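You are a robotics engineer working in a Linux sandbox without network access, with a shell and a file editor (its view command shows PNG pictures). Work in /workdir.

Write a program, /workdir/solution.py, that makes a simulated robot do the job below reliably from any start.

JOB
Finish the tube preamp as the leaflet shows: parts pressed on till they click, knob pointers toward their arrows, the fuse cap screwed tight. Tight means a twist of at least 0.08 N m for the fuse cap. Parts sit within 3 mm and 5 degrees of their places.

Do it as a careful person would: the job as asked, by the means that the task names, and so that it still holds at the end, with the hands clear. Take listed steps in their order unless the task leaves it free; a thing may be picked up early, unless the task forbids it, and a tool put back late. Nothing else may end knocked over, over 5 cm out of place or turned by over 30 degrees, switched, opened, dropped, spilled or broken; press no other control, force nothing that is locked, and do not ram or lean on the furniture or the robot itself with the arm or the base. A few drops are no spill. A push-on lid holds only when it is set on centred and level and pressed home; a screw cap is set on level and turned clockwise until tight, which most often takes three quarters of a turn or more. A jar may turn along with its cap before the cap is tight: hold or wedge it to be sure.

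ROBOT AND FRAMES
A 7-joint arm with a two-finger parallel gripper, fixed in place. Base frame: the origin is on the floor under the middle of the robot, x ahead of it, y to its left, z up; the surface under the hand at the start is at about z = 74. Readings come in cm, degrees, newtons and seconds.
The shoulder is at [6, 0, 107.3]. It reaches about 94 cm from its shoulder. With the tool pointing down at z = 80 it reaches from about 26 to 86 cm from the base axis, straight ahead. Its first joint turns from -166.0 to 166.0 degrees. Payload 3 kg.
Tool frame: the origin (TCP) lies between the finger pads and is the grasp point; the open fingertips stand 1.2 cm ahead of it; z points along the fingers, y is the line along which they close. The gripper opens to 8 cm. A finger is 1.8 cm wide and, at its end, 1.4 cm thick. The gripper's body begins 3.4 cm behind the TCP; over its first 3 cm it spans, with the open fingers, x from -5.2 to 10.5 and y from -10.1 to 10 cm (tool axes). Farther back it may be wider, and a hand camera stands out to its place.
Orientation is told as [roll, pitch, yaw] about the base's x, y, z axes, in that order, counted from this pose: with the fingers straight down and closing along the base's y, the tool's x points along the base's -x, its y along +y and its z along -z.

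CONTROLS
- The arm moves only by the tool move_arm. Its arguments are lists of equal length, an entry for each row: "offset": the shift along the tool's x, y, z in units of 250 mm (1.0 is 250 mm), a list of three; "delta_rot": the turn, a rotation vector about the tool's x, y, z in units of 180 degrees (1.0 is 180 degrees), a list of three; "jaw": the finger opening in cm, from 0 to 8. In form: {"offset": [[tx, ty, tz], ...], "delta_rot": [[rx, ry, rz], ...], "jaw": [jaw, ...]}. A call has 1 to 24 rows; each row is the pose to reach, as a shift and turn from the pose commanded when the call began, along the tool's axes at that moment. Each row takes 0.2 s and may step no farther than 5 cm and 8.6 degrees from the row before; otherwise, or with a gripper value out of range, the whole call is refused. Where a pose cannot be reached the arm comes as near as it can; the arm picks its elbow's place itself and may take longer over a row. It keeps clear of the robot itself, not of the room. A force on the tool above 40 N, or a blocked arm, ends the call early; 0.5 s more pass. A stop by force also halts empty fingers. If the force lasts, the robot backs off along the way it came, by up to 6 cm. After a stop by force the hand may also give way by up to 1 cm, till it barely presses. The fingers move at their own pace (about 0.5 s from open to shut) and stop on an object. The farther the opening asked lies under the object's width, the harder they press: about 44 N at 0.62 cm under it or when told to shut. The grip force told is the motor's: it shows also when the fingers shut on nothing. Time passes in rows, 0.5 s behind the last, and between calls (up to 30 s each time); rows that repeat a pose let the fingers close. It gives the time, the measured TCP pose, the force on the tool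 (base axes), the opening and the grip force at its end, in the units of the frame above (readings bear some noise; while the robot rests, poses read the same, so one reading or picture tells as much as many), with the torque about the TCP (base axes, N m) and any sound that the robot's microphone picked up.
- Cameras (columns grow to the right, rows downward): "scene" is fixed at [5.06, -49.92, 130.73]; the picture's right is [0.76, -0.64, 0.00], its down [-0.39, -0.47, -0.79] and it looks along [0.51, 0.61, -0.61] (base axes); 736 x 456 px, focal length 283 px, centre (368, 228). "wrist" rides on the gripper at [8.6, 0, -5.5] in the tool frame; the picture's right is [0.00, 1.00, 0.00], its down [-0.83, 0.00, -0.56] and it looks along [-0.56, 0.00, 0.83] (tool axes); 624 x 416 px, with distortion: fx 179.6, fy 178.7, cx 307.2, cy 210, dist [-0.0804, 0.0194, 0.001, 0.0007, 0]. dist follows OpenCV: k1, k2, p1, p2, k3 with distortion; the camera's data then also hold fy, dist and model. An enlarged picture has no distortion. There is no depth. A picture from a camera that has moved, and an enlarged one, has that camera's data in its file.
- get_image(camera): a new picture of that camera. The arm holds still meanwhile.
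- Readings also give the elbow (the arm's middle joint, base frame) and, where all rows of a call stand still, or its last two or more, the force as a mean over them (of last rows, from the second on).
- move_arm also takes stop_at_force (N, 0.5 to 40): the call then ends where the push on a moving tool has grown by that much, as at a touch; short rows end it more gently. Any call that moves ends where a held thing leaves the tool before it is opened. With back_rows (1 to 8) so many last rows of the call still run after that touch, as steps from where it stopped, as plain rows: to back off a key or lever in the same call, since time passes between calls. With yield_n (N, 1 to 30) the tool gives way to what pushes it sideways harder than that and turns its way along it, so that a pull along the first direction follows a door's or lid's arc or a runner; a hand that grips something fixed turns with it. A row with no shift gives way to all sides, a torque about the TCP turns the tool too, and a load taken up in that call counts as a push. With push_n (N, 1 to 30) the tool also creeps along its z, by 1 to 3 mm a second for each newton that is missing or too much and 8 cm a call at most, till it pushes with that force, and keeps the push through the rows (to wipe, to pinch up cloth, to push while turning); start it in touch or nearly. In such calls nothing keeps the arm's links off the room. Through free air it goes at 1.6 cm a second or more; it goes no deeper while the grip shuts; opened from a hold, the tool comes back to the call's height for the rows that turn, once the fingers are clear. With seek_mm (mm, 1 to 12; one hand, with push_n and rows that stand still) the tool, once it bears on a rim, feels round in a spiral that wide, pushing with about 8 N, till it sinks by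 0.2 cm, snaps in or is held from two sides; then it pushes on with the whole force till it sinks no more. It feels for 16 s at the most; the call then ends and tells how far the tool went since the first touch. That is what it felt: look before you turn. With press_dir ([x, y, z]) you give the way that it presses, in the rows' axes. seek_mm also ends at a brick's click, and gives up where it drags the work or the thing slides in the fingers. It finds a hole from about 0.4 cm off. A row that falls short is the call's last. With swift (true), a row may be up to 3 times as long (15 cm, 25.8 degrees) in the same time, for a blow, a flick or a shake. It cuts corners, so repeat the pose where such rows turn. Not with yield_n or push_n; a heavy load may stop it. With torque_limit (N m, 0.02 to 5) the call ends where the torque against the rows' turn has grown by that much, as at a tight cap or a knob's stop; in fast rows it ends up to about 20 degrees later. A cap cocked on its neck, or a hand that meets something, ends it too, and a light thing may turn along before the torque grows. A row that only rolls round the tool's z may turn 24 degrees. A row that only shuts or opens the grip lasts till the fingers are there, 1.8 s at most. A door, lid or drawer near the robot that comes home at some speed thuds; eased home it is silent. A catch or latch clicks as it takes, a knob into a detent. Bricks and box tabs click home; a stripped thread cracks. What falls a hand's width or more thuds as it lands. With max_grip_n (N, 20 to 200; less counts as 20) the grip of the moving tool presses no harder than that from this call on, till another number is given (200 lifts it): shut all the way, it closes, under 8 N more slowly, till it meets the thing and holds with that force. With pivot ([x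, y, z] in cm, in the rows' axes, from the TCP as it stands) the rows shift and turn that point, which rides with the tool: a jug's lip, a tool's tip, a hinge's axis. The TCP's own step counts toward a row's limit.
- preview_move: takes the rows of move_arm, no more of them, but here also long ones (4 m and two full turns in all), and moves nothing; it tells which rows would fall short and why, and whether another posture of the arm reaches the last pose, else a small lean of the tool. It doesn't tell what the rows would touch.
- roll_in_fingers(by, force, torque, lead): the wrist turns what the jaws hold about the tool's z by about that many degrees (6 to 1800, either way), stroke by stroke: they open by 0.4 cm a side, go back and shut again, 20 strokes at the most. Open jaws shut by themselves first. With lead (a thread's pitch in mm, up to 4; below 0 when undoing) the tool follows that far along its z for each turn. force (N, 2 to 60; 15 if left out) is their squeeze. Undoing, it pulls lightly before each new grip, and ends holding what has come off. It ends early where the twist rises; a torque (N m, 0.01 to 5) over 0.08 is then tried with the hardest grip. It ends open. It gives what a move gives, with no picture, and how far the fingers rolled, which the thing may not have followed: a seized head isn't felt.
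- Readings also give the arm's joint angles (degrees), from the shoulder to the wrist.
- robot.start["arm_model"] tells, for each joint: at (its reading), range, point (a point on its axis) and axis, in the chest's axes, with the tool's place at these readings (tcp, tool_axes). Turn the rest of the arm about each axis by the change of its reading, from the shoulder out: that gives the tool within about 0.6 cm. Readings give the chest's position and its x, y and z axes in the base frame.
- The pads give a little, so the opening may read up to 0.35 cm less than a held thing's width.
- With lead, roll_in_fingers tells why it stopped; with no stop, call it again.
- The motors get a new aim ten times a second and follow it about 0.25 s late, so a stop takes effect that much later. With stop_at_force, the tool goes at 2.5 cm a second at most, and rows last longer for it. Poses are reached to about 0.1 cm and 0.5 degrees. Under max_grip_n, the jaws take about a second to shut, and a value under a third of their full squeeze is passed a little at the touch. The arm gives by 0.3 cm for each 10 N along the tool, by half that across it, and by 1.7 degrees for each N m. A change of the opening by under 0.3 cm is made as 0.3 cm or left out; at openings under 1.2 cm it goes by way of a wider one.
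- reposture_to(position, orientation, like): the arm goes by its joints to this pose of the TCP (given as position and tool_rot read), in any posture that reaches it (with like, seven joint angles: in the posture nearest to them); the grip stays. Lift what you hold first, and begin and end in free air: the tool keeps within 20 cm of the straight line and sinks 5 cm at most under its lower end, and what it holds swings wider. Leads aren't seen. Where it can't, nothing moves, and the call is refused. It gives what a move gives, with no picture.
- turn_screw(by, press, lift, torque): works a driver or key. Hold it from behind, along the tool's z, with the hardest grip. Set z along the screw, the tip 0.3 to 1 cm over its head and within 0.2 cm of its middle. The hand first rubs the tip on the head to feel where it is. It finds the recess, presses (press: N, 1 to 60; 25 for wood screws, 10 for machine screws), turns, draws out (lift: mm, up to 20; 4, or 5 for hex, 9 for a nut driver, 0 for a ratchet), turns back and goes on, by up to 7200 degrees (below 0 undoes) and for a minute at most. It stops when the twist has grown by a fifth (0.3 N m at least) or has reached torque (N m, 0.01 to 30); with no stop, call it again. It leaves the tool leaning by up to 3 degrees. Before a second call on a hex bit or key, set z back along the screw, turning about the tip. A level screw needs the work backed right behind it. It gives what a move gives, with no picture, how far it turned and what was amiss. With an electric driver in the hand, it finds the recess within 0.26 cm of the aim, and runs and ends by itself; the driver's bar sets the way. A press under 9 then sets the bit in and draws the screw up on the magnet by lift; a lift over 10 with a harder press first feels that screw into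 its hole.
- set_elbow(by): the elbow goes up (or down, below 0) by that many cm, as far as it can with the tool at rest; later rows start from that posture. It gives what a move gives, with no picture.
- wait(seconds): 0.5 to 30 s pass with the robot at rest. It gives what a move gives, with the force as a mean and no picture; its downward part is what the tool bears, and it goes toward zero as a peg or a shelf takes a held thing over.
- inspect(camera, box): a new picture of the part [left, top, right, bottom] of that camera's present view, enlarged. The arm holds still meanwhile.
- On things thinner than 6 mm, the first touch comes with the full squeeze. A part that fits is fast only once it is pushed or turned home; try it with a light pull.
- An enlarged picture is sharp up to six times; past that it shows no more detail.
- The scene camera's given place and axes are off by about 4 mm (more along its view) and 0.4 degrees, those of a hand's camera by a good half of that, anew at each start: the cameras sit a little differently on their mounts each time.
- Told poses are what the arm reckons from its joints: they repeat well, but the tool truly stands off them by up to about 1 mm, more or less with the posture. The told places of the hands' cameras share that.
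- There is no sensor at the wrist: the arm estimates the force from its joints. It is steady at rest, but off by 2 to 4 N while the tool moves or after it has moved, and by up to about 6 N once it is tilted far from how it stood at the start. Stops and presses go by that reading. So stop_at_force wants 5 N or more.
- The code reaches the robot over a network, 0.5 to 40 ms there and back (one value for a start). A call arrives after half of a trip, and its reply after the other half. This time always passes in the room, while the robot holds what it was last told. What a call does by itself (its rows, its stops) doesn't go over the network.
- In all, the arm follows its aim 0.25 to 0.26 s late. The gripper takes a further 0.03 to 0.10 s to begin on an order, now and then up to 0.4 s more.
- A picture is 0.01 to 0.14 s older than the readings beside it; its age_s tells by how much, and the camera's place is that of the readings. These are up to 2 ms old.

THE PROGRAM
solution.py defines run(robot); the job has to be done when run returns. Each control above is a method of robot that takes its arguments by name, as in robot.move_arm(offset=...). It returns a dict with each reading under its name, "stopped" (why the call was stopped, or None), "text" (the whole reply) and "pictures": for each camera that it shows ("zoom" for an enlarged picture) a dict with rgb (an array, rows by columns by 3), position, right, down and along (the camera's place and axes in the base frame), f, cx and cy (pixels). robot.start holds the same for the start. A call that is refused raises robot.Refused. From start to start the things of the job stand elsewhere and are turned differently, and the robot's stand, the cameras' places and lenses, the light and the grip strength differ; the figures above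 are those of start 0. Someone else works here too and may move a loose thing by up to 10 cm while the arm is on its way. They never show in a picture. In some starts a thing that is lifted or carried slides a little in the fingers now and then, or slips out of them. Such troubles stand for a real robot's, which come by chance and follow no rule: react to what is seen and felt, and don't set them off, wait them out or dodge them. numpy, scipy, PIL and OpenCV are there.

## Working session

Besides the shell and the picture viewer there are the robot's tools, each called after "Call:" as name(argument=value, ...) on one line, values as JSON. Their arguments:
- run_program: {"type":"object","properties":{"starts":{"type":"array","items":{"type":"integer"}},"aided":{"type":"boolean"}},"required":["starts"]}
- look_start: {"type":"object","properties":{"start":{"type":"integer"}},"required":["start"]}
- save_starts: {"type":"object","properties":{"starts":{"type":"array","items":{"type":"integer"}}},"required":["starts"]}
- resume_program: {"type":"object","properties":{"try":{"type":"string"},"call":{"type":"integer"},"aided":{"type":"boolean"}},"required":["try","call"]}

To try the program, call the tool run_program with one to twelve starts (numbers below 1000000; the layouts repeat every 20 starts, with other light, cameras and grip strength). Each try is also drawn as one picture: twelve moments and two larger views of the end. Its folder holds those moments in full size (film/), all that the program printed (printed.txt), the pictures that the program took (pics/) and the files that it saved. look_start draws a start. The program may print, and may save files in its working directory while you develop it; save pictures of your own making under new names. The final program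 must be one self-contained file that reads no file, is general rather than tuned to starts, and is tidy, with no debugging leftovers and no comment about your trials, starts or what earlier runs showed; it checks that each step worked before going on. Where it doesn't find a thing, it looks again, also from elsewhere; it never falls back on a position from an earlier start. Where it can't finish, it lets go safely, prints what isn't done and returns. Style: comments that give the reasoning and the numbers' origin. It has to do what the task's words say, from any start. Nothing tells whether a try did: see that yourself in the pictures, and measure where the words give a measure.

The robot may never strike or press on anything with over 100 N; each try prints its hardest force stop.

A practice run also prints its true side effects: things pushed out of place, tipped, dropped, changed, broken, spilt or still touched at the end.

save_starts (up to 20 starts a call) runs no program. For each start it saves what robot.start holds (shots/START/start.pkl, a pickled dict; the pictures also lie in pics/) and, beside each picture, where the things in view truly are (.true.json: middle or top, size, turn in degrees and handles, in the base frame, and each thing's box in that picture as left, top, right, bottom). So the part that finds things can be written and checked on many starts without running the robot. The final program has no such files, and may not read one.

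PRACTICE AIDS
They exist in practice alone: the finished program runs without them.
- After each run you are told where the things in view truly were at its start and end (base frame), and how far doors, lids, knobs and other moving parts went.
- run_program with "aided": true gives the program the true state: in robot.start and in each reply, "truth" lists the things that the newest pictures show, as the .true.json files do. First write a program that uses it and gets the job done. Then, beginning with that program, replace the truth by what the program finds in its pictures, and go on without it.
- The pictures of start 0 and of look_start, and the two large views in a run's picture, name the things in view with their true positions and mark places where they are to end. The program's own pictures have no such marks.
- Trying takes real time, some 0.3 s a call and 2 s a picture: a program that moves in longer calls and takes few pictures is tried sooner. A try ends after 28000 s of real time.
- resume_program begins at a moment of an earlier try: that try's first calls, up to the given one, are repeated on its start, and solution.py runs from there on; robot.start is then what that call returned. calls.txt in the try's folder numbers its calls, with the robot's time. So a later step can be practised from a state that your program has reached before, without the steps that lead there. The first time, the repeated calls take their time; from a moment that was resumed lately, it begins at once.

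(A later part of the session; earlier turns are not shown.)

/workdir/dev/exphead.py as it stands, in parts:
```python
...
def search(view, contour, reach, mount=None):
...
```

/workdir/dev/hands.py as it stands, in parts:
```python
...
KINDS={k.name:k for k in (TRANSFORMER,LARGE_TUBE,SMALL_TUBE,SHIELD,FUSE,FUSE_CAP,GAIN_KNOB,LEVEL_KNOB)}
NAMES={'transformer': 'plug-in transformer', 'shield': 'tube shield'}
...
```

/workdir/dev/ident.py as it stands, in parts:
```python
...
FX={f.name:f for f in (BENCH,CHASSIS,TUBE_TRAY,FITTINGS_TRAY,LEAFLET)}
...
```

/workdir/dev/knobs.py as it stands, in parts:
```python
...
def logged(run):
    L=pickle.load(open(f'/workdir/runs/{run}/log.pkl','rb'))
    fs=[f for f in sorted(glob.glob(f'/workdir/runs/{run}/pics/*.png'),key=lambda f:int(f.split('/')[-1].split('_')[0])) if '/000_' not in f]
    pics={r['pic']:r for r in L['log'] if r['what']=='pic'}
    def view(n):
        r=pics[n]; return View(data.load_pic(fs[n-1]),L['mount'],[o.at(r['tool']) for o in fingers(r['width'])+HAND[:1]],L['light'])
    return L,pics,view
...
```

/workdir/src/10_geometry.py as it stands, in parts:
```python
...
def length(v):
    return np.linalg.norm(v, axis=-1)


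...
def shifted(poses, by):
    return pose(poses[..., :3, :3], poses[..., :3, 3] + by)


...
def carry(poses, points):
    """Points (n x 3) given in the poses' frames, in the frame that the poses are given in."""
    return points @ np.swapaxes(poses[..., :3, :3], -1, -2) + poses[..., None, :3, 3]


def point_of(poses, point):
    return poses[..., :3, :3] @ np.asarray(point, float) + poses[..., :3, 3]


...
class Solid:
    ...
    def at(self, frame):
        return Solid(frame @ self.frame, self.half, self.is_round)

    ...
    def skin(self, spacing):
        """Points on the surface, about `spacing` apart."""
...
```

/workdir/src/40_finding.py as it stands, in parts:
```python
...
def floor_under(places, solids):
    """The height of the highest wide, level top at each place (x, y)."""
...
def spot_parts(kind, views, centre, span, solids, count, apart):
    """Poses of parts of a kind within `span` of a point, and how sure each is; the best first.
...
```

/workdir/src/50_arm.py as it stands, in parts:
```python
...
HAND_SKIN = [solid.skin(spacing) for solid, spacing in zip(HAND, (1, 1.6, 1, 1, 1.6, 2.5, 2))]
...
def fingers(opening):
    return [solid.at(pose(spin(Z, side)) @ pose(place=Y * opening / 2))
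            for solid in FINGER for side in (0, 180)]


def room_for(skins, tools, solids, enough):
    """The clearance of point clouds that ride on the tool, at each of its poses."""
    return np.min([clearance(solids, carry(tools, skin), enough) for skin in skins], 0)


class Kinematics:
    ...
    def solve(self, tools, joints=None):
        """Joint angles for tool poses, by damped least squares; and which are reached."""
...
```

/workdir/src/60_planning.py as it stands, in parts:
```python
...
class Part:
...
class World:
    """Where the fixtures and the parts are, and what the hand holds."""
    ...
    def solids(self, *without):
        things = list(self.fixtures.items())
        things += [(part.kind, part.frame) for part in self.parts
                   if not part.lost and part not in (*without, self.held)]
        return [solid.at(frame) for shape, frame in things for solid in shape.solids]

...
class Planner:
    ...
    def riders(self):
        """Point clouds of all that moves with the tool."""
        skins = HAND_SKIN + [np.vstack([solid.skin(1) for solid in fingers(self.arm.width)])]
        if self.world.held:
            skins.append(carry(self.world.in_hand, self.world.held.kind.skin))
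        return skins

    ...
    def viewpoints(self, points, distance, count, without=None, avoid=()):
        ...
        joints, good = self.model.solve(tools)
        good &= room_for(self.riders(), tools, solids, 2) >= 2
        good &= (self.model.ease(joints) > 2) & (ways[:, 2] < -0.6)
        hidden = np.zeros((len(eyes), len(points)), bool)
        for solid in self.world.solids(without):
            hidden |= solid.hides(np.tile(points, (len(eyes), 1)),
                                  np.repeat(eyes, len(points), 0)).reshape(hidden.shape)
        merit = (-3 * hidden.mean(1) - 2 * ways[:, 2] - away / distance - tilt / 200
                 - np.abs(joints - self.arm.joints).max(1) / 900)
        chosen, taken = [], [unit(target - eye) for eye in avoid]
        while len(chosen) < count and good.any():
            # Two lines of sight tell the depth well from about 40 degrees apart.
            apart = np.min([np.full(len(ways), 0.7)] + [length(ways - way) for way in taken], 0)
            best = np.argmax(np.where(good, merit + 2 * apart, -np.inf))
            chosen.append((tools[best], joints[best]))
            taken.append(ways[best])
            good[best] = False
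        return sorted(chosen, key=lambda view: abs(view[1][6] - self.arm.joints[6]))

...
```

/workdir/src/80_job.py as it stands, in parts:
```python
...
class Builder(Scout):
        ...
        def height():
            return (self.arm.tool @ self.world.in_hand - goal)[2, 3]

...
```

```bash
cd /workdir; cat dev/hands.py | head -14; cat > dev/test_wide.py <<'EOF'
# wide-scan spotting on logged scans: python3 dev/test_wide.py 'cap' '029*' '027*'
exec(open('/workdir/dev/ident.py').read())
import multiprocessing as mp
def scans(run):
    L,pics,view=logged(run); lines=open(f'/workdir/runs/{run}/trace.txt').read().split('\n')
    for i,l in enumerate(lines):
        m=re.match(r'\[c\d+ p(\d+) t\d+\]\s+scan \[(.*?)\] (\d+)',l)
        if not m or int(m[1])<36: continue
        span=int(m[3]); n=int(m[1]); ns=list(range(n+1,n+1+3*int(np.ceil(span/15))**2))
        if ns[-1] not in pics: continue
        r=pics[ns[0]]; w=World(); w.fixtures={FX[a]:F for a,F in L['fixtures'].items()}
        w.parts=[Part(KINDS[a],F,lost,False,so) for a,F,lost,so,held in r['parts']]
        part=next((p for p in w.parts if p.lost),None)
        if part is None: continue
        K=part.kind; c=np.array(m[2].split(),float)
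        T=[t for q in ns for t in pics[q]['truth'] if t['name']==NAMES.get(K.name,K.name)]
        T=[t for t in T if all(length(p.middle-t['centre'])>1 for p in w.parts if p.kind is K and not p.lost)]
        yield dict(run=run,ns=ns,K=K,w=w,centre=c,span=span,t=T[0] if T else None,view=view)
def job(run):
    out=[]
    for c in [c for c in scans(run) if re.search(sys.argv[1],c['K'].name) and c['t'] and length((c['centre']-c['t']['centre'])[:2])<c['span']][:5]:
        K=c['K']; t=time.time(); F=spot_parts(K,[c['view'](n) for n in c['ns']],c['centre'],c['span'],c['w'].solids(),80,1.5)
        d=[length(point_of(f,K.middle)-c['t']['centre']) for f,s in F]; k=next((i for i,x in enumerate(d) if x<2),None)
        out.append('%s %d %s span %d true %s tilt %s rank %s sure %s; others %s %.0fs'%(run,c['ns'][0],K.name,c['span'],np.array(c['t']['centre']),c['t']['tilt'],k,k is not None and '%.2f'%F[k][1],np.array([s for (f,s),x in zip(F,d) if x>=2][:4]),time.time()-t))
    return out
if __name__=='__main__':
    cv2.setNumThreads(1)
    runs=[f.split('/')[-1] for p in sys.argv[2:] for f in sorted(glob.glob('/workdir/runs/'+p))]
    with mp.Pool(2) as pl:
        for o in pl.imap(job,runs): print('\n'.join(o),flush=True)
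EOF
export OMP_NUM_THREADS=1; timeout 570 python3 dev/test_wide.py . '029*' '027*' '028*'; cat /tmp/plan.txt
```

```text
exec(open('/workdir/dev/knobs.py').read().split('RUNS=[')[0])
KINDS={k.name:k for k in (TRANSFORMER,LARGE_TUBE,SMALL_TUBE,SHIELD,FUSE,FUSE_CAP,GAIN_KNOB,LEVEL_KNOB)}
NAMES={'transformer': 'plug-in transformer', 'shield': 'tube shield'}
def hand_cases(pattern):
    for run in sorted(glob.glob('/workdir/runs/'+pattern)):
        run=run.split('/')[-1]
        try: L,pics,view=logged(run)
        except Exception as e: continue
        for r in L['log']:
            if r['what']!='hand': continue
            K=KINDS[r['kind']]; F=r['tool']@r['in_hand']; m=point_of(F,K.middle)
            c=[t for t in r['truth'] if t['name']==NAMES.get(K.name,K.name)]
            if not c: continue
            t=min(c,key=lambda t:length(np.array(t['centre'])-m))
029_start22 45 fuse cap span 14 true [66.3 -7.2 76.1] tilt 0 rank 0 sure 0.69; others [0.35 0.34 0.34 0.33] 14s
029_start22 53 gain knob span 14 true [41.2 36.8 75.2] tilt 101 rank 0 sure 0.59; others [] 3s
029_start22 68 level knob span 14 true [ 50.3 -27.3  75.2] tilt 101 rank 0 sure 0.52; others [0.06] 2s
029_start24 44 fuse cap span 14 true [44.2 11.3 75.2] tilt 90 rank 0 sure 0.70; others [0.31 0.28 0.27 0.26] 15s
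029_start24 64 fuse cap span 14 true [54.2 29.7 80.4] tilt 0 rank 0 sure 0.61; others [0.32 0.32 0.3  0.3 ] 14s
029_start24 75 gain knob span 14 true [28.9 33.9 75.2] tilt 101 rank 0 sure 0.67; others [] 2s
029_start24 94 level knob span 14 true [47.5 12.  75.2] tilt 101 rank 0 sure 0.54; others [] 2s
029_start27 40 fuse cap span 14 true [54.5 11.5 80.4] tilt 180 rank 0 sure 0.50; others [0.32 0.32 0.32 0.31] 16s
029_start30 43 fuse cap span 14 true [43.5 47.9 75.2] tilt 90 rank 0 sure 0.42; others [0.34 0.33 0.26 0.25] 13s
029_start30 67 fuse cap span 25 true [43.5 47.9 75.2] tilt 90 rank 0 sure 0.51; others [0.35 0.35 0.35 0.32] 57s
029_start30 126 fuse cap span 25 true [43.5 47.9 75.2] tilt 90 rank 0 sure 0.49; others [0.38 0.33 0.31 0.31] 81s
029_start30 192 gain knob span 14 true [36.1 50.5 75. ] tilt 180 rank 0 sure 0.48; others [0.19 0.17] 3s
029_start30 218 level knob span 14 true [46.8 14.6 75.2] tilt 101 rank 0 sure 0.54; others [] 2s
027_start21 53 small tube span 14 true [47.2 22.2 75.1] tilt 90 rank 0 sure 0.57; others [0.17 0.17 0.16 0.15] 10s
027_start21 84 shield span 14 true [20.  55.1 75.3] tilt 90 rank 1 sure 0.31; others [0.32 0.31 0.3  0.3 ] 19s
027_start21 107 shield span 25 true [20.  55.1 75.3] tilt 90 rank 0 sure 0.35; others [0.32 0.28 0.28 0.27] 99s
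027_start21 138 shield span 14 true [ 1.5 55.2 75.3] tilt 90 rank 0 sure 0.29; others [0.24 0.23 0.23 0.23] 21s
027_start21 159 shield span 25 true [ 1.5 55.2 75.3] tilt 90 rank 0 sure 0.33; others [0.29 0.27 0.26 0.26] 95s
027_start26 62 small tube span 14 true [ 46.1 -46.9  76.6] tilt 0 rank 0 sure 0.23; others [0.22 0.19 0.18 0.17] 4s
027_start26 70 small tube span 25 true [ 46.1 -46.9  76.6] tilt 0 rank 0 sure 0.31; others [0.2  0.18 0.18 0.18] 18s
027_start26 93 small tube span 26 true [ 46.1 -46.9  76.6] tilt 0 rank 0 sure 0.30; others [0.22 0.2  0.19 0.19] 20s

027_start37 57 small tube span 14 true [55.1 11.9 79.9] tilt 90 rank 0 sure 0.62; others [0.24 0.24 0.22 0.21] 8s
028_start20 46 gain knob span 14 true [45.  30.3 75.2] tilt 101 rank 0 sure 0.83; others [] 3s
028_start29 48 fuse cap span 14 true [ 42.3 -30.6  75.6] tilt 180 rank 0 sure 0.51; others [0.28 0.27 0.26 0.24] 3s
028_start29 54 fuse cap span 25 true [ 42.3 -30.6  75.6] tilt 180 rank 0 sure 0.57; others [0.35 0.34 0.34 0.33] 17s
028_start29 70 fuse cap span 26 true [ 42.3 -30.6  75.6] tilt 180 rank 0 sure 0.56; others [0.37 0.35 0.31 0.3 ] 17s
028_start29 110 gain knob span 14 true [40.7 42.8 75. ] tilt 180 rank 0 sure 0.53; others [] 1s
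028_start29 142 gain knob span 14 true [34.9 36.  75.2] tilt 101 rank 0 sure 0.50; others [] 1s
1 26s layE stand layE stand sh:stand10 layE stand . . . . seat0(0.00) . . . . . . .
25 36s lay stand sh:stand10 sh:stand10 layE stand layE(-0.04) stand . . . . seat0(0.00) . . sh:seat15 . . . .
27 16s layE stand lay stand . . . seat0(0.00) . . . . . . . .
28 40s layE stand layE stand sh:stand10 layE stand . la:seat8 . . . . . . . . . .
20 26s lay stand lay stand lay stand . . . . . . . . . . . le:seat15(0.00)
22 16s layE stand layE stand stand . . . seat0(0.00) . . . . . . . .
23 20s lay stand sh:stand10 layE stand . . seat0(0.00) . . . . . . . . .
24 27s layE stand layE stand layE stand . . seat0(0.00) seat0(0.00) . . . . . . . .
26 30s lay stand lay stand sh:stand10 layE stand . . seat0(0.00) . . . . . . . . .
29 20s layE stand layE stand layE stand . . seat0(0.00) . seat0(0.00) . . . . . . .
30 41s lay stand layE stand sh:stand10 layE(-0.06) stand . . . seat0(0.00) . . . . . . . .
31 65s sh:stand10 sh:stand10 lay stand lay stand sh:stand10 lay stand . . . . . . . . . . . .
32 47s layE stand lay stand sh:stand10 layE stand . . seat0(0.00) . . . . . . . . .
33 32s lay stand lay stand sh:stand20 lay stand . . . . seat0(0.00) . . . . . . .
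35 49s layE stand layE stand layE stand . la:seat8 seat8 . . sh:seat8 sh:seat8 sh:stand30 . . . ga:seat8 .
36 26s lay stand lay stand layE(0.03) stand . . seat0(0.00) seat0(0.05) . . . . . . . .
37 27s layE stand sh:stand10 lay stand layE stand . . . . seat0(0.00) . . . . . . .
38 39s layE stand sh:stand10 layE stand layE stand . . seat0(0.00) seat0(0.00) . . . . . . . .
```

```bash
cd /workdir; cat > /tmp/t.py <<'EOF'
exec(open('/workdir/dev/test_plan.py').read().split("if __name__")[0])
_d=desc
def desc(m):
    if m.grip.room<.05:
        j,_=PP[0].model.solve(m.grip.taking[None]); print(m.part.kind.name,m.part.middle,'room %.2f'%m.grip.room,j[0],'open',m.grip.opening, 'merit %.2f'%m.grip.merit)
    return _d(m)
_s=setup; PP=[]
def setup(s):
    w,P=_s(s); PP[:]=[P]; return w,P
for s in (24,22): print(job(s))
print(PP[0].model.low,PP[0].model.high)
EOF
export OMP_NUM_THREADS=1; python3 /tmp/t.py
```

```text
small tube [33.29 29.13 76.65] room 0.00 [  17.36   19.36   21.65  152.18  -36.06   12.   -171.65] open 4.5 merit 0.50
small tube [24.8  31.93 76.65] room 0.00 [  19.18   18.95   29.1   155.46  -49.45   12.   -149.23] open 3.5 merit 0.45
(24, ['layE', 'stand', 'layE', 'stand', 'layE', 'stand', '.', '.', 'seat0(0.00)', 'seat0(0.00)', '.', '.', '.', '.', '.', '.', '.', '.'], 17.42890954017639)
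small tube [34.93 22.1  76.65] room 0.00 [ 79.85  18.85 -30.52 156.19  52.14  12.    79.15] open 3.5 merit 0.45
(22, ['layE', 'stand', 'layE', 'stand', 'stand', '.', '.', '.', 'seat0(0.00)', '.', '.', '.', '.', '.', '.', '.', '.'], 9.328464031219482)
[-160.  -95. -160.   36. -160.   12. -205.] [160.  95. 160. 166. 160. 175. 115.]
```

```bash
cd /workdir; cat > /tmp/t.py <<'EOF'
exec(open('/workdir/dev/ident.py').read())
rows=[]
for f in sorted(glob.glob('/workdir/runs/02[6-9]*/log.pkl')):
    L=pickle.load(open(f,'rb'))
    for r in L['log']:
        if r['what']!='pic' or 'parts' not in r: continue
        lost=[KINDS[a] for a,F,lost,so,held in r['parts'] if lost]
        if not lost: continue
        sol=[o.at(F) for a,F in L['fixtures'].items() for o in FX[a].solids]
        P=np.vstack([carry(r['tool'],s) for s in HAND_SKIN+[np.vstack([s.skin(1) for s in fingers(r['width'])])]])
        h=(P[:,2]-floor_under(P[:,:2],sol)).min()
        rows.append((max(k.height for k in lost),h))
rows=np.array(rows); print(len(rows))
for H in np.unique(rows[:,0]):
    h=rows[rows[:,0]==H,1]; print(H,len(h),'violations',(h<H+.5).mean(),np.percentile(h,[0,5,25,50]))
EOF
export OMP_NUM_THREADS=1; python3 /tmp/t.py
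```

```text
2318
2.0 56 violations 0.0 [ 2.82  7.65  8.12 12.21]
3.15 1494 violations 0.03413654618473896 [ 2.05  4.92  7.38 10.28]
3.2 78 violations 0.0 [ 6.85  6.98  7.72 10.94]
5.3 569 violations 0.050966608084358524 [ 2.5   5.83  7.69 10.52]
5.55 104 violations 0.009615384615384616 [ 3.11  7.16  8.06 12.4 ]
6.4 11 violations 0.0 [ 8.32  9.25 10.62 10.69]
8.45 6 violations 0.16666666666666666 [ 8.21  9.09 11.73 12.23]
```

```bash
cd /workdir; python3 - <<'EOF'
p='src/60_planning.py'; s=open(p).read()
s=s.replace("""                 - np.abs(joints - self.arm.joints).max(1) / 900)
""","""                 - np.abs(joints - self.arm.joints).max(1) / 900)
        # A lost part may stand anywhere, so the hand had better keep above its height.
        tallest = max((part.kind.height for part in self.world.parts if part.lost), default=0)
        merit += room_for(self.riders(), shifted(tools, -tallest * Z), solids, 0.5)
""")
open(p,'w').write(s)
EOF
python3 dev/build.py dev/trace.py
cat dev/tr.sh dev/tr2.sh
```

```text
2166 lines
#!/bin/bash
# short trace: only the events round trouble
grep -v "push_n\|in hand: width [0-9.]*  true\|goal \|stop_at_force': 7\|SET DOWN\|stock lost: \[\]" $1/trace.txt | uniq -f3 | grep -E -B${2:-2} -A${3:-6} "DROP|TROUBLE|SLID|NOT|END|Trace" | cut -c1-170
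#!/bin/bash
grep -v "push_n\|in hand: width [0-9.]*  true\|goal \|stop_at_force': 7\|SET DOWN\|stock lost: \[\]\|examine\|thud" $1/trace.txt | sed 's/true-est/Δ/; s/the force on the tool changed.*//; s/  */ /g' | awk '/DROP/{p=1} p' | cut -c1-140
```

Call:
run_program(starts=[40,41,42,43,54,55,57,46], aided=true)

```text
start 40: the program ran to its end; ended at 913 s after 597 calls; force stops 0; side effects: none; picture: runs/030_start40/film.png
truly, at the start (base frame, cm): preamp chassis middle [54.7, 12.7, 78.9], turned -78.0 degrees; small tube middle [66.7, 29.7, 75.9], turned -108.0 degrees; small tube middle [69.3, 51.9, 75.1], turned 136.0 degrees; small tube middle [74.4, 35.0, 75.8], turned -29.0 degrees; tube shield middle [56.5, 34.8, 77.2], turned -90.0 degrees; tube shield middle [63.5, 34.8, 77.2], turned -90.0 degrees; tube shield middle [70.5, 34.8, 77.2], turned -90.0 degrees; large tube middle [71.5, -15.4, 78.9], turned -90.0 degrees; plug-in transformer middle [71.5, -8.8, 77.9], turned -90.0 degrees; gain knob middle [64.0, -8.8, 75.5], turned -90.0 degrees; level knob middle [57.0, -8.8, 75.5], turned -90.0 degrees; fuse cap middle [63.0, -15.4, 76.1], turned -90.0 degrees; tube tray middle [64.0, 38.0, 74.9], turned -90.0 degrees
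truly, at the end (base frame, cm): preamp chassis middle [54.7, 12.7, 78.9], turned -78.0 degrees; small tube middle [52.7, 22.5, 81.8], turned 67.0 degrees; small tube middle [55.1, 10.7, 81.8], turned 7.0 degrees; small tube middle [53.9, 16.6, 81.8], turned -99.0 degrees; tube shield middle [52.7, 22.5, 81.7], turned 87.0 degrees; tube shield middle [53.9, 16.6, 81.7], turned 56.0 degrees; tube shield middle [55.1, 10.7, 81.7], turned -18.0 degrees; large tube middle [60.0, 13.8, 83.2], turned -48.0 degrees; plug-in transformer middle [58.4, 20.6, 82.2], turned -24.0 degrees; gain knob middle [48.1, 20.0, 80.0], turned -79.0 degrees; level knob middle [49.7, 12.2, 80.0], turned -78.0 degrees; fuse cap middle [52.7, 2.6, 80.9], turned 11.0 degrees; fittings tray middle [64.0, -12.0, 74.9], turned -90.0 degrees; tube tray middle [64.0, 38.0, 74.9], turned -90.0 degrees; preamp leaflet middle [91.5, 13.6, 87.3], turned -92.0 degrees
The preamp is finished.

start 41: the program ran to its end; ended at 914 s after 592 calls; force stops 0; side effects: none; picture: runs/030_start41/film.png
truly, at the start (base frame, cm): preamp chassis middle [38.4, 48.2, 78.9], turned -43.0 degrees; small tube middle [12.6, 56.1, 75.1], turned -153.0 degrees; small tube middle [14.3, 78.9, 75.1], turned -48.0 degrees; small tube middle [36.3, 81.6, 75.0], turned 44.0 degrees; tube shield middle [22.4, 64.6, 77.2], turned -45.0 degrees; tube shield middle [27.4, 69.5, 77.2], turned -45.0 degrees; tube shield middle [32.3, 74.5, 77.2], turned -45.0 degrees; large tube middle [68.5, 39.7, 78.9], turned -45.0 degrees; plug-in transformer middle [63.8, 44.3, 77.9], turned -45.0 degrees; gain knob middle [58.5, 39.0, 75.5], turned -45.0 degrees; level knob middle [53.6, 34.1, 75.5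], turned -45.0 degrees; fuse cap middle [62.5, 33.7, 76.1], turned -45.0 degrees
truly, at the end (base frame, cm): preamp chassis middle [38.3, 48.2, 78.9], turned -43.0 degrees; small tube middle [31.0, 55.0, 81.8], turned -24.0 degrees; small tube middle [35.4, 50.9, 81.8], turned -54.0 degrees; small tube middle [39.8, 46.8, 81.8], turned 48.0 degrees; tube shield middle [35.4, 50.9, 81.7], turned 2.0 degrees; tube shield middle [39.8, 46.8, 81.7], turned 18.0 degrees; tube shield middle [31.0, 55.0, 81.7], turned 47.0 degrees; large tube middle [42.0, 52.1, 83.2], turned 43.0 degrees; plug-in transformer middle [36.8, 56.7, 82.2], turned -137.0 degrees; gain knob middle [28.7, 50.3, 80.0], turned -43.0 degrees; level knob middle [34.6, 44.8, 80.0], turned -42.0 degrees; fuse cap middle [42.6, 38.8, 80.9], turned -49.0 degrees; fittings tray middle [60.8, 36.8, 74.9], turned -45.0 degrees; tube tray middle [25.4, 72.1, 74.9], turned -45.0 degrees; preamp leaflet middle [62.4, 75.3, 87.3], turned -49.0 degrees
The preamp is finished.

start 42: the program ran to its end; ended at 852 s after 555 calls; force stops 0; side effects: none; picture: runs/030_start42/film.png
truly, at the start (base frame, cm): preamp chassis middle [55.7, 15.6, 78.9], turned 162.0 degrees; small tube middle [59.1, 27.8, 75.1], turned -121.0 degrees; small tube middle [77.1, 44.5, 76.0], turned 2.0 degrees; small tube middle [70.2, 52.9, 75.0], turned 119.0 degrees; tube shield middle [56.5, 39.8, 77.2], turned -90.0 degrees; tube shield middle [63.5, 39.8, 77.2], turned -90.0 degrees; tube shield middle [70.5, 39.8, 77.2], turned -90.0 degrees; large tube middle [70.1, -10.5, 78.9], turned -92.0 degrees; plug-in transformer middle [70.3, -3.9, 77.9], turned -92.0 degrees; gain knob middle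 [62.8, -3.6, 75.5], turned -92.0 degrees; level knob middle [55.8, -3.4, 75.5], turned -92.0 degrees; fuse cap middle [61.6, -10.2, 76.1], turned -92.0 degrees; fittings tray middle [62.7, -6.8, 74.9], turned -92.0 degrees
truly, at the end (base frame, cm): preamp chassis middle [55.7, 15.6, 78.9], turned 162.0 degrees; small tube middle [59.5, 14.4, 81.8], turned -23.0 degrees; small tube middle [53.8, 16.2, 81.8], turned 42.0 degrees; small tube middle [65.2, 12.6, 81.8], turned 162.0 degrees; tube shield middle [59.5, 14.4, 81.7], turned 132.0 degrees; tube shield middle [53.8, 16.2, 81.7], turned 12.0 degrees; tube shield middle [65.2, 12.6, 81.7], turned 103.0 degrees; large tube middle [54.1, 10.5, 83.2], turned -53.0 degrees; plug-in transformer middle [60.8, 8.5, 82.2], turned -53.0 degrees; gain knob middle [65.3, 17.8, 80.0], turned 162.0 degrees; level knob middle [57.7, 20.2, 80.0], turned 163.0 degrees; fuse cap middle [47.9, 22.3, 80.9], turned -102.0 degrees; tube tray middle [64.0, 43.0, 74.9], turned -90.0 degrees; fittings tray middle [62.7, -6.8, 74.9], turned -92.0 degrees; preamp leaflet middle [91.6, 17.2, 87.3], turned -90.0 degrees; yellow plug middle [83.7, 45.0, 75.1], turned -90.0 degrees
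The preamp is finished.

start 43: the program ran to its end; ended at 975 s after 635 calls; force stops 0; side effects: none; picture: runs/030_start43/film.png
truly, at the start (base frame, cm): preamp chassis middle [55.7, 9.7, 78.9], turned -95.0 degrees; small tube middle [72.5, 28.9, 75.5], turned 170.0 degrees; small tube middle [63.5, 36.5, 77.8], turned -90.0 degrees; small tube middle [76.4, 23.2, 75.1], turned -101.0 degrees; tube shield middle [56.5, 29.8, 77.2], turned -90.0 degrees; tube shield middle [63.5, 29.8, 77.2], turned -90.0 degrees; tube shield middle [70.3, 29.8, 77.2], turned -89.0 degrees; large tube middle [71.6, -19.9, 78.9], turned -92.0 degrees; plug-in transformer middle [71.8, -13.3, 77.9], turned -92.0 degrees; gain knob middle [64.3, -13.1, 75.5], turned -92.0 degrees; level knob middle [57.3, -12.9, 75.5], turned -92.0 degrees; fuse cap middle [63.1, -19.6, 76.1], turned -92.0 degrees; fittings tray middle [64.2, -16.3, 74.9], turned -92.0 degrees; tube tray middle [64.0, 33.0, 74.9], turned -90.0 degrees
truly, at the end (base frame, cm): preamp chassis middle [55.7, 9.7, 78.9], turned -95.0 degrees; small tube middle [56.6, 19.6, 81.8], turned 43.0 degrees; small tube middle [55.5, 7.7, 81.8], turned 60.0 degrees; small tube middle [56.1, 13.7, 81.8], turned 81.0 degrees; tube shield middle [56.1, 13.7, 81.7], turned 10.0 degrees; tube shield middle [55.5, 7.7, 81.7], turned -60.0 degrees; tube shield middle [56.6, 19.6, 81.7], turned -150.0 degrees; large tube middle [61.1, 9.2, 83.2], turned -10.0 degrees; plug-in transformer middle [61.5, 16.2, 82.2], turned 150.0 degrees; gain knob middle [51.5, 18.6, 80.0], turned -95.0 degrees; level knob middle [50.8, 10.6, 80.0], turned -95.0 degrees; fuse cap middle [50.9, 0.6, 80.9],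 turned -45.0 degrees; tube tray middle [64.0, 33.0, 74.9], turned -90.0 degrees; fittings tray middle [64.2, -16.3, 74.9], turned -92.0 degrees; preamp leaflet middle [90.4, 8.5, 87.3], turned -88.0 degrees
Trying again: the fingers did not get hold of the level knob.
The preamp is finished.

start 54: the program ran to its end; ended at 903 s after 598 calls; force stops 0; side effects: none; picture: runs/030_start54/film.png
truly, at the start (base frame, cm): preamp chassis middle [56.2, 9.8, 78.9], turned -17.0 degrees; small tube middle [49.6, 33.1, 75.0], turned 178.0 degrees; small tube middle [67.2, 39.5, 75.9], turned -90.0 degrees; small tube middle [71.3, 42.4, 75.5], turned 143.0 degrees; tube shield middle [56.5, 29.8, 77.2], turned -90.0 degrees; tube shield middle [63.5, 29.8, 77.2], turned -90.0 degrees; tube shield middle [70.5, 29.8, 77.2], turned -90.0 degrees; large tube middle [71.5, -20.4, 78.9], turned -90.0 degrees; plug-in transformer middle [71.5, -13.8, 77.9], turned -90.0 degrees; gain knob middle [64.0, -13.8, 75.5], turned -90.0 degrees; level knob middle [57.0, -13.8, 75.5], turned -90.0 degrees; fuse cap middle [63.0, -20.4, 76.1], turned -90.0 degrees; tube tray middle [64.0, 33.0, 74.9], turned -90.0 degrees
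truly, at the end (base frame, cm): preamp chassis middle [56.2, 9.8, 78.9], turned -17.0 degrees; small tube middle [58.1, 9.2, 81.8], turned -110.0 degrees; small tube middle [46.6, 12.7, 81.8], turned 77.0 degrees; small tube middle [52.3, 11.0, 81.8], turned -88.0 degrees; tube shield middle [58.1, 9.2, 81.7], turned -167.0 degrees; tube shield middle [52.3, 11.0, 81.7], turned -62.0 degrees; tube shield middle [46.6, 12.7, 81.7], turned -77.0 degrees; large tube middle [57.7, 15.0, 83.2], turned -2.0 degrees; plug-in transformer middle [51.0, 16.8, 82.2], turned -171.0 degrees; gain knob middle [46.6, 7.5, 80.0], turned -17.0 degrees; level knob middle [54.2, 5.2, 80.0], turned -17.0 degrees; fuse cap middle [64.1, 3.2, 80.9], turned 109.0 degrees; fittings tray middle [64.0, -17.0, 74.9], turned -90.0 degrees; tube tray middle [64.1, 33.0, 74.9], turned -90.0 degrees; preamp leaflet middle [92.4, 8.9, 87.3], turned -91.0 degrees; green plug middle [83.6, -18.0, 75.1], turned -90.0 degrees
Trying again: the fingers did not get hold of the level knob.
The preamp is finished.

start 55: the program ran to its end; ended at 1060 s after 686 calls; force stops 0; side effects: none; picture: runs/030_start55/film.png
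truly, at the start (base frame, cm): preamp chassis middle [77.3, 13.7, 78.9], turned -178.0 degrees; small tube middle [79.5, 24.0, 75.0], turned 67.0 degrees; small tube middle [78.9, 27.2, 75.0], turned -72.0 degrees; small tube middle [67.2, 23.2, 75.0], turned -104.0 degrees; tube shield middle [71.5, 34.8, 77.2], turned -90.0 degrees; tube shield middle [78.5, 34.8, 77.2], turned -90.0 degrees; tube shield middle [85.5, 34.8, 77.2], turned -90.0 degrees; large tube middle [85.9, -13.8, 78.9], turned -85.0 degrees; plug-in transformer middle [85.2, -7.3, 77.9], turned -85.0 degrees; gain knob middle [77.8, -8.0, 75.5], turned -85.0 degrees; level knob middle [70.8, -8.6, 75.5], turned -85.0 degrees; fuse cap middle [77.4, -14.6, 76.1], turned -85.0 degrees
truly, at the end (base frame, cm): preamp chassis middle [77.3, 13.7, 78.9], turned -178.0 degrees; small tube middle [87.3, 14.0, 81.8], turned -65.0 degrees; small tube middle [75.3, 13.7, 81.8], turned -32.0 degrees; small tube middle [81.3, 13.9, 81.8], turned -96.0 degrees; tube shield middle [81.3, 13.9, 81.7], turned -28.0 degrees; tube shield middle [87.3, 14.0, 81.7], turned -93.0 degrees; tube shield middle [75.3, 13.7, 81.7], turned -66.0 degrees; large tube middle [77.4, 8.3, 83.2], turned 166.0 degrees; plug-in transformer middle [84.4, 8.7, 82.2], turned -33.0 degrees; gain knob middle [85.6, 19.0, 80.0], turned -179.0 degrees; level knob middle [77.6, 18.8, 80.0], turned -178.0 degrees; fuse cap middle [67.7, 17.5, 80.9], turned 127.0 degrees; tube tray middle [79.0, 38.0, 74.9], turned -90.0 degrees; preamp leaflet middle [105.1, 14.5, 87.3], turned -87.0 degrees; yellow plug middle [98.7, 40.0, 75.1], turned -90.0 degrees; fittings tray middle [78.1, -11.2, 74.9], turned -85.0 degrees
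Trying again: the shield slipped out of the fingers.
The preamp is finished.

start 57: the program ran to its end; ended at 990 s after 640 calls; force stops 0; side effects: none; picture: runs/030_start57/film.png
truly, at the start (base frame, cm): preamp chassis middle [57.9, 11.4, 78.9], turned 93.0 degrees; small tube middle [64.4, 26.4, 75.0], turned 91.0 degrees; small tube middle [48.5, 44.0, 75.1], turned 161.0 degrees; small tube middle [57.6, 32.5, 75.5], turned 94.0 degrees; tube shield middle [56.5, 34.8, 77.2], turned -90.0 degrees; tube shield middle [63.5, 34.8, 77.2], turned -90.0 degrees; tube shield middle [70.5, 34.8, 77.2], turned -90.0 degrees; large tube middle [71.5, -15.4, 78.9], turned -90.0 degrees; plug-in transformer middle [71.5, -8.8, 77.9], turned -90.0 degrees; gain knob middle [64.0, -8.8, 75.5], turned -90.0 degrees; level knob middle [57.0, -8.8, 75.5], turned -90.0 degrees; fuse cap middle [63.0, -15.4, 76.1], turned -90.0 degrees
truly, at the end (base frame, cm): preamp chassis middle [57.9, 11.4, 78.9], turned 93.0 degrees; small tube middle [58.4, 1.5, 81.8], turned 24.0 degrees; small tube middle [57.8, 13.4, 81.8], turned 117.0 degrees; small tube middle [58.1, 7.5, 81.8], turned -6.0 degrees; tube shield middle [58.4, 1.5, 81.7], turned 62.0 degrees; tube shield middle [58.1, 7.5, 81.7], turned 48.0 degrees; tube shield middle [57.8, 13.4, 81.7], turned -26.0 degrees; large tube middle [52.5, 11.2, 83.2], turned -37.0 degrees; plug-in transformer middle [53.1, 4.2, 82.2], turned 3.0 degrees; gain knob middle [63.4, 3.2, 80.0], turned 94.0 degrees; level knob middle [62.9, 11.2, 80.0], turned 93.0 degrees; fuse cap middle [61.4, 21.1, 80.9], turned -50.0 degrees; fittings tray middle [64.0, -12.0, 74.9], turned -90.0 degrees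; preamp leaflet middle [93.0, 13.0, 87.3], turned -90.0 degrees; tube tray middle [64.0, 38.0, 74.9], turned -90.0 degrees; green plug middle [83.6, -13.0, 75.1], turned -90.0 degrees
The preamp is finished.

start 46: the program ran to its end; ended at 966 s after 608 calls; force stops 0; side effects: none; picture: runs/030_start46/film.png
truly, at the start (base frame, cm): preamp chassis middle [66.0, -5.3, 78.9], turned -160.0 degrees; small tube middle [57.8, 21.5, 75.5], turned 0.0 degrees; small tube middle [78.7, 12.6, 75.8], turned -166.0 degrees; small tube middle [79.4, 25.0, 76.1], turned 71.0 degrees; tube shield middle [61.5, 14.8, 77.2], turned -90.0 degrees; tube shield middle [68.5, 14.8, 77.2], turned -90.0 degrees; tube shield middle [75.5, 14.8, 77.2], turned -90.0 degrees; large tube middle [76.1, -33.8, 78.9], turned -84.0 degrees; plug-in transformer middle [75.4, -27.2, 77.9], turned -84.0 degrees; gain knob middle [67.9, -28.0, 75.5], turned -84.0 degrees; level knob middle [61.0, -28.7, 75.5], turned -84.0 degrees; fuse cap middle [67.6, -34.6, 76.1], turned -84.0 degrees; fittings tray middle [68.3, -31.2, 74.9], turned -84.0 degrees
truly, at the end (base frame, cm): preamp chassis middle [66.0, -5.2, 78.9], turned -161.0 degrees; small tube middle [64.1, -5.9, 81.8], turned -153.0 degrees; small tube middle [69.7, -3.9, 81.8], turned -7.0 degrees; small tube middle [75.4, -1.9, 81.8], turned 142.0 degrees; tube shield middle [75.4, -1.9, 81.7], turned 9.0 degrees; tube shield middle [69.7, -3.9, 81.7], turned -45.0 degrees; tube shield middle [64.1, -5.9, 81.7], turned 69.0 degrees; large tube middle [67.8, -10.3, 83.2], turned 160.0 degrees; plug-in transformer middle [74.3, -7.8, 82.2], turned -5.0 degrees; gain knob middle [72.3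, 2.3, 80.0], turned -160.0 degrees; level knob middle [64.8, -0.4, 80.0], turned -160.0 degrees; fuse cap middle [55.7, -4.6, 80.9], turned -36.0 degrees; tube tray middle [69.0, 18.0, 74.9], turned -90.0 degrees; preamp leaflet middle [97.4, -5.9, 87.3], turned -92.0 degrees; yellow plug middle [88.7, 20.0, 75.1], turned -90.0 degrees; fittings tray middle [68.3, -31.2, 74.9], turned -84.0 degrees
The preamp is finished.
```

```bash
cd /workdir; for s in 43 54 55; do echo == $s; bash dev/tr.sh runs/030_start$s 3 7; done; for s in 40 41 42 57 46; do echo == $s; grep -E "SLID|NOT|follow short|repost|refit .* False" runs/030_start$s/trace.txt | cut -c1-170; done
```

```text
== 43
[c438 p63 t628] TAKE shield [63.53 29.76 77.22] lean 0 tilt 0 short 0.00 open 5.04 room 0.35
    refit shield True shift [-0.04 -0.02  0.  ] turn 0.0 true-est [ 0.    0.05 -0.02] tilt 0/0
[c447 p64 t642]  INSTALL (2, 0)
    in hand: width 2.53 SLID [-0.   -0.05  1.02] [-0.3  -0.38 -0.  ] true-est [ 0.02  0.04 -0.02] tilt 1/0
[c475 p68 t675] TAKE fuse [ 55.63 -19.44  76.1 ] lean 0 tilt 0 short 0.00 open 3.00 room 0.35
    refit fuse True shift [-0.09  0.02 -0.  ] turn 0.0 true-est [0.06 0.01 0.  ] tilt 0/0
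[c484 p69 t687]  INSTALL (9.5, -4)
    refit fuse True shift [ 0.03 -0.02 -0.  ] turn 0.0 true-est [-0.13 -0.04 -0.  ] tilt 0/0
[c503 p72 t711] TAKE fuse cap [ 63.12 -19.7   76.07] lean 0 tilt 0 short 0.00 open 4.62 room 0.35
    refit fuse cap True shift [-0.07  0.07 -0.  ] turn 0.0 true-est [0.05 0.02 0.03] tilt 0/0
[c513 p73 t729]  INSTALL (9.5, -4)
--
    refit gain knob True shift [-0.01 -0.03 -0.  ] turn 0.3 true-est [0.   0.05 0.  ] tilt 0/0 yaw -95.0/-95.4
[c563 p79 t885] TAKE level knob [ 57.29 -12.94  75.49] lean 0 tilt 0 short 0.00 open 5.30 room 0.33
    refit level knob True shift [-0.05  0.02 -0.  ] turn 0.1 true-est [0.06 0.01 0.01] tilt 0/0 yaw -92.0/-91.8
[c574 p80 t900] TROUBLE the fingers did not get hold of the level knob
    identify 0.00 2  
[c583 p82 t907]   examine level knob [ 57.24 -12.91  75.49] False 
[c583 p82 t907]   scan [ 57.24 -12.91  75.49] 14
    identify 0.77 2 [ 64.06 -17.16  75.43] true-est [0.04 0.06 0.07] tilt 0/1 yaw -91.0/-0.0
[c606 p87 t935]   examine level knob [ 64.09 -17.1   75.5 ] True true-est [0.05 0.04 0.02] tilt 0/0 yaw -91.0/-90.5
[c606 p87 t935] TAKE level knob [ 64.05 -17.14  75.48] lean 0 tilt 0 short 0.00 open 4.30 room 0.35
    refit level knob True shift [ 0.01 -0.   -0.  ] turn 0.0 true-est [0.04 0.05 0.02] tilt 0/0 yaw -91.0/-90.5
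[c615 p88 t950]  INSTALL (-0.5, -5)
    refit level knob True shift [-0.03 -0.02 -0.  ] turn 0.2 true-est [ 0.04  0.01 -0.  ] tilt 0/0 yaw -95.0/-95.0
[c635 p91 t975] END cpu 51
== 54
    refit gain knob True shift [-0.   -0.01 -0.  ] turn 0.3 true-est [0.02 0.02 0.  ] tilt 0/0 yaw -17.0/-17.3
[c527 p72 t816] TAKE level knob [ 57.   -13.78  75.5 ] lean 0 tilt 0 short 0.00 open 5.30 room 0.35
    refit level knob True shift [-0.04 -0.04 -0.  ] turn 0.0 true-est [0.03 0.02 0.  ] tilt 0/0 yaw -90.0/-90.3
[c537 p73 t831] TROUBLE the fingers did not get hold of the level knob
    identify 0.00 2  
[c546 p75 t837]   examine level knob [ 56.97 -13.82  75.5 ] False 
[c546 p75 t837]   scan [ 56.97 -13.82  75.5 ] 14
    identify 0.72 2 [ 61.3  -16.41  75.42] true-est [0.   0.01 0.08] tilt 0/1 yaw -90.0/0.0
[c569 p80 t864]   examine level knob [ 61.28 -16.41  75.46] True true-est [0.   0.   0.02] tilt 0/0 yaw -90.0/-89.8
[c569 p80 t864] TAKE level knob [ 61.3  -16.4   75.48] lean 0 tilt 0 short 0.00 open 4.30 room 0.35
    refit level knob True shift [-0.03  0.05 -0.  ] turn 0.1 true-est [ 0.03 -0.05  0.02] tilt 0/0 yaw -90.0/-89.9
[c578 p81 t880]  INSTALL (-0.5, -5)
    refit level knob True shift [-0.01 -0.01 -0.  ] turn 0.1 true-est [-0.01  0.05  0.  ] tilt 0/0 yaw -17.0/-16.9
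[c598 p84 t903] END cpu 44
== 55
    refit shield True shift [-0.02  0.   -0.  ] turn 0.0 true-est [-0.    0.03 -0.03] tilt 0/0
     . 442  {} [55.62, 29.68, 86.09] foot 81.60 F [2.3, -1.7, -0.6] w 0.0 stopped in row 9: the held thing left the tool; the commanded pose is now the measured one  
     ! follow short stopped in row 9: the held thing left the tool; the commanded pose is now the measured one [ -16.    35.5   43.6  115.5   -0.6   46.2 -101. ] miss [-5
[c442 p62 t634] TROUBLE the shield slipped out of the fingers
    identify 0.30 2 [53.21 29.5  76.15] true-est [ 5.19 -5.2  -0.85] tilt 90/89
    identify 0.22 3 [52.14 28.6  75.97] true-est [ 6.26 -4.3  -0.67] tilt 90/90
[c455 p65 t650]   examine shield [55.61 29.49 77.58] False 
[c455 p65 t650]   scan [55.61 29.49 77.58] 14
    identify 0.35 2 [58.5  24.34 75.41] true-est [-0.1  -0.04 -0.11] tilt 90/92
    identify 0.46 3 [58.4  24.33 75.31] true-est [ 0.   -0.03 -0.01] tilt 90/90
[c482 p71 t695]   examine shield [58.15 24.46 75.89] True true-est [ 0.   -0.03 -0.02] tilt 90/90
--
    refit level knob True shift [-0.03 -0.01 -0.  ] turn 0.1 true-est [0.01 0.02 0.01] tilt 0/0 yaw -85.0/-84.6
[c663 p91 t1032]  INSTALL (-0.5, -5)
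    refit level knob True shift [-0.01  0.05 -0.  ] turn 0.1 true-est [-0.03 -0.01  0.  ] tilt 0/0 yaw -178.0/-178.4
[c686 p94 t1060] END cpu 79
== 40
    in hand: width 1.98 SLID [ 0.   -0.03  1.33] [-0.05  0.95  0.  ] true-est [-0.02  0.05 -0.08] tilt 1/1
== 41
== 42
== 57
== 46
```

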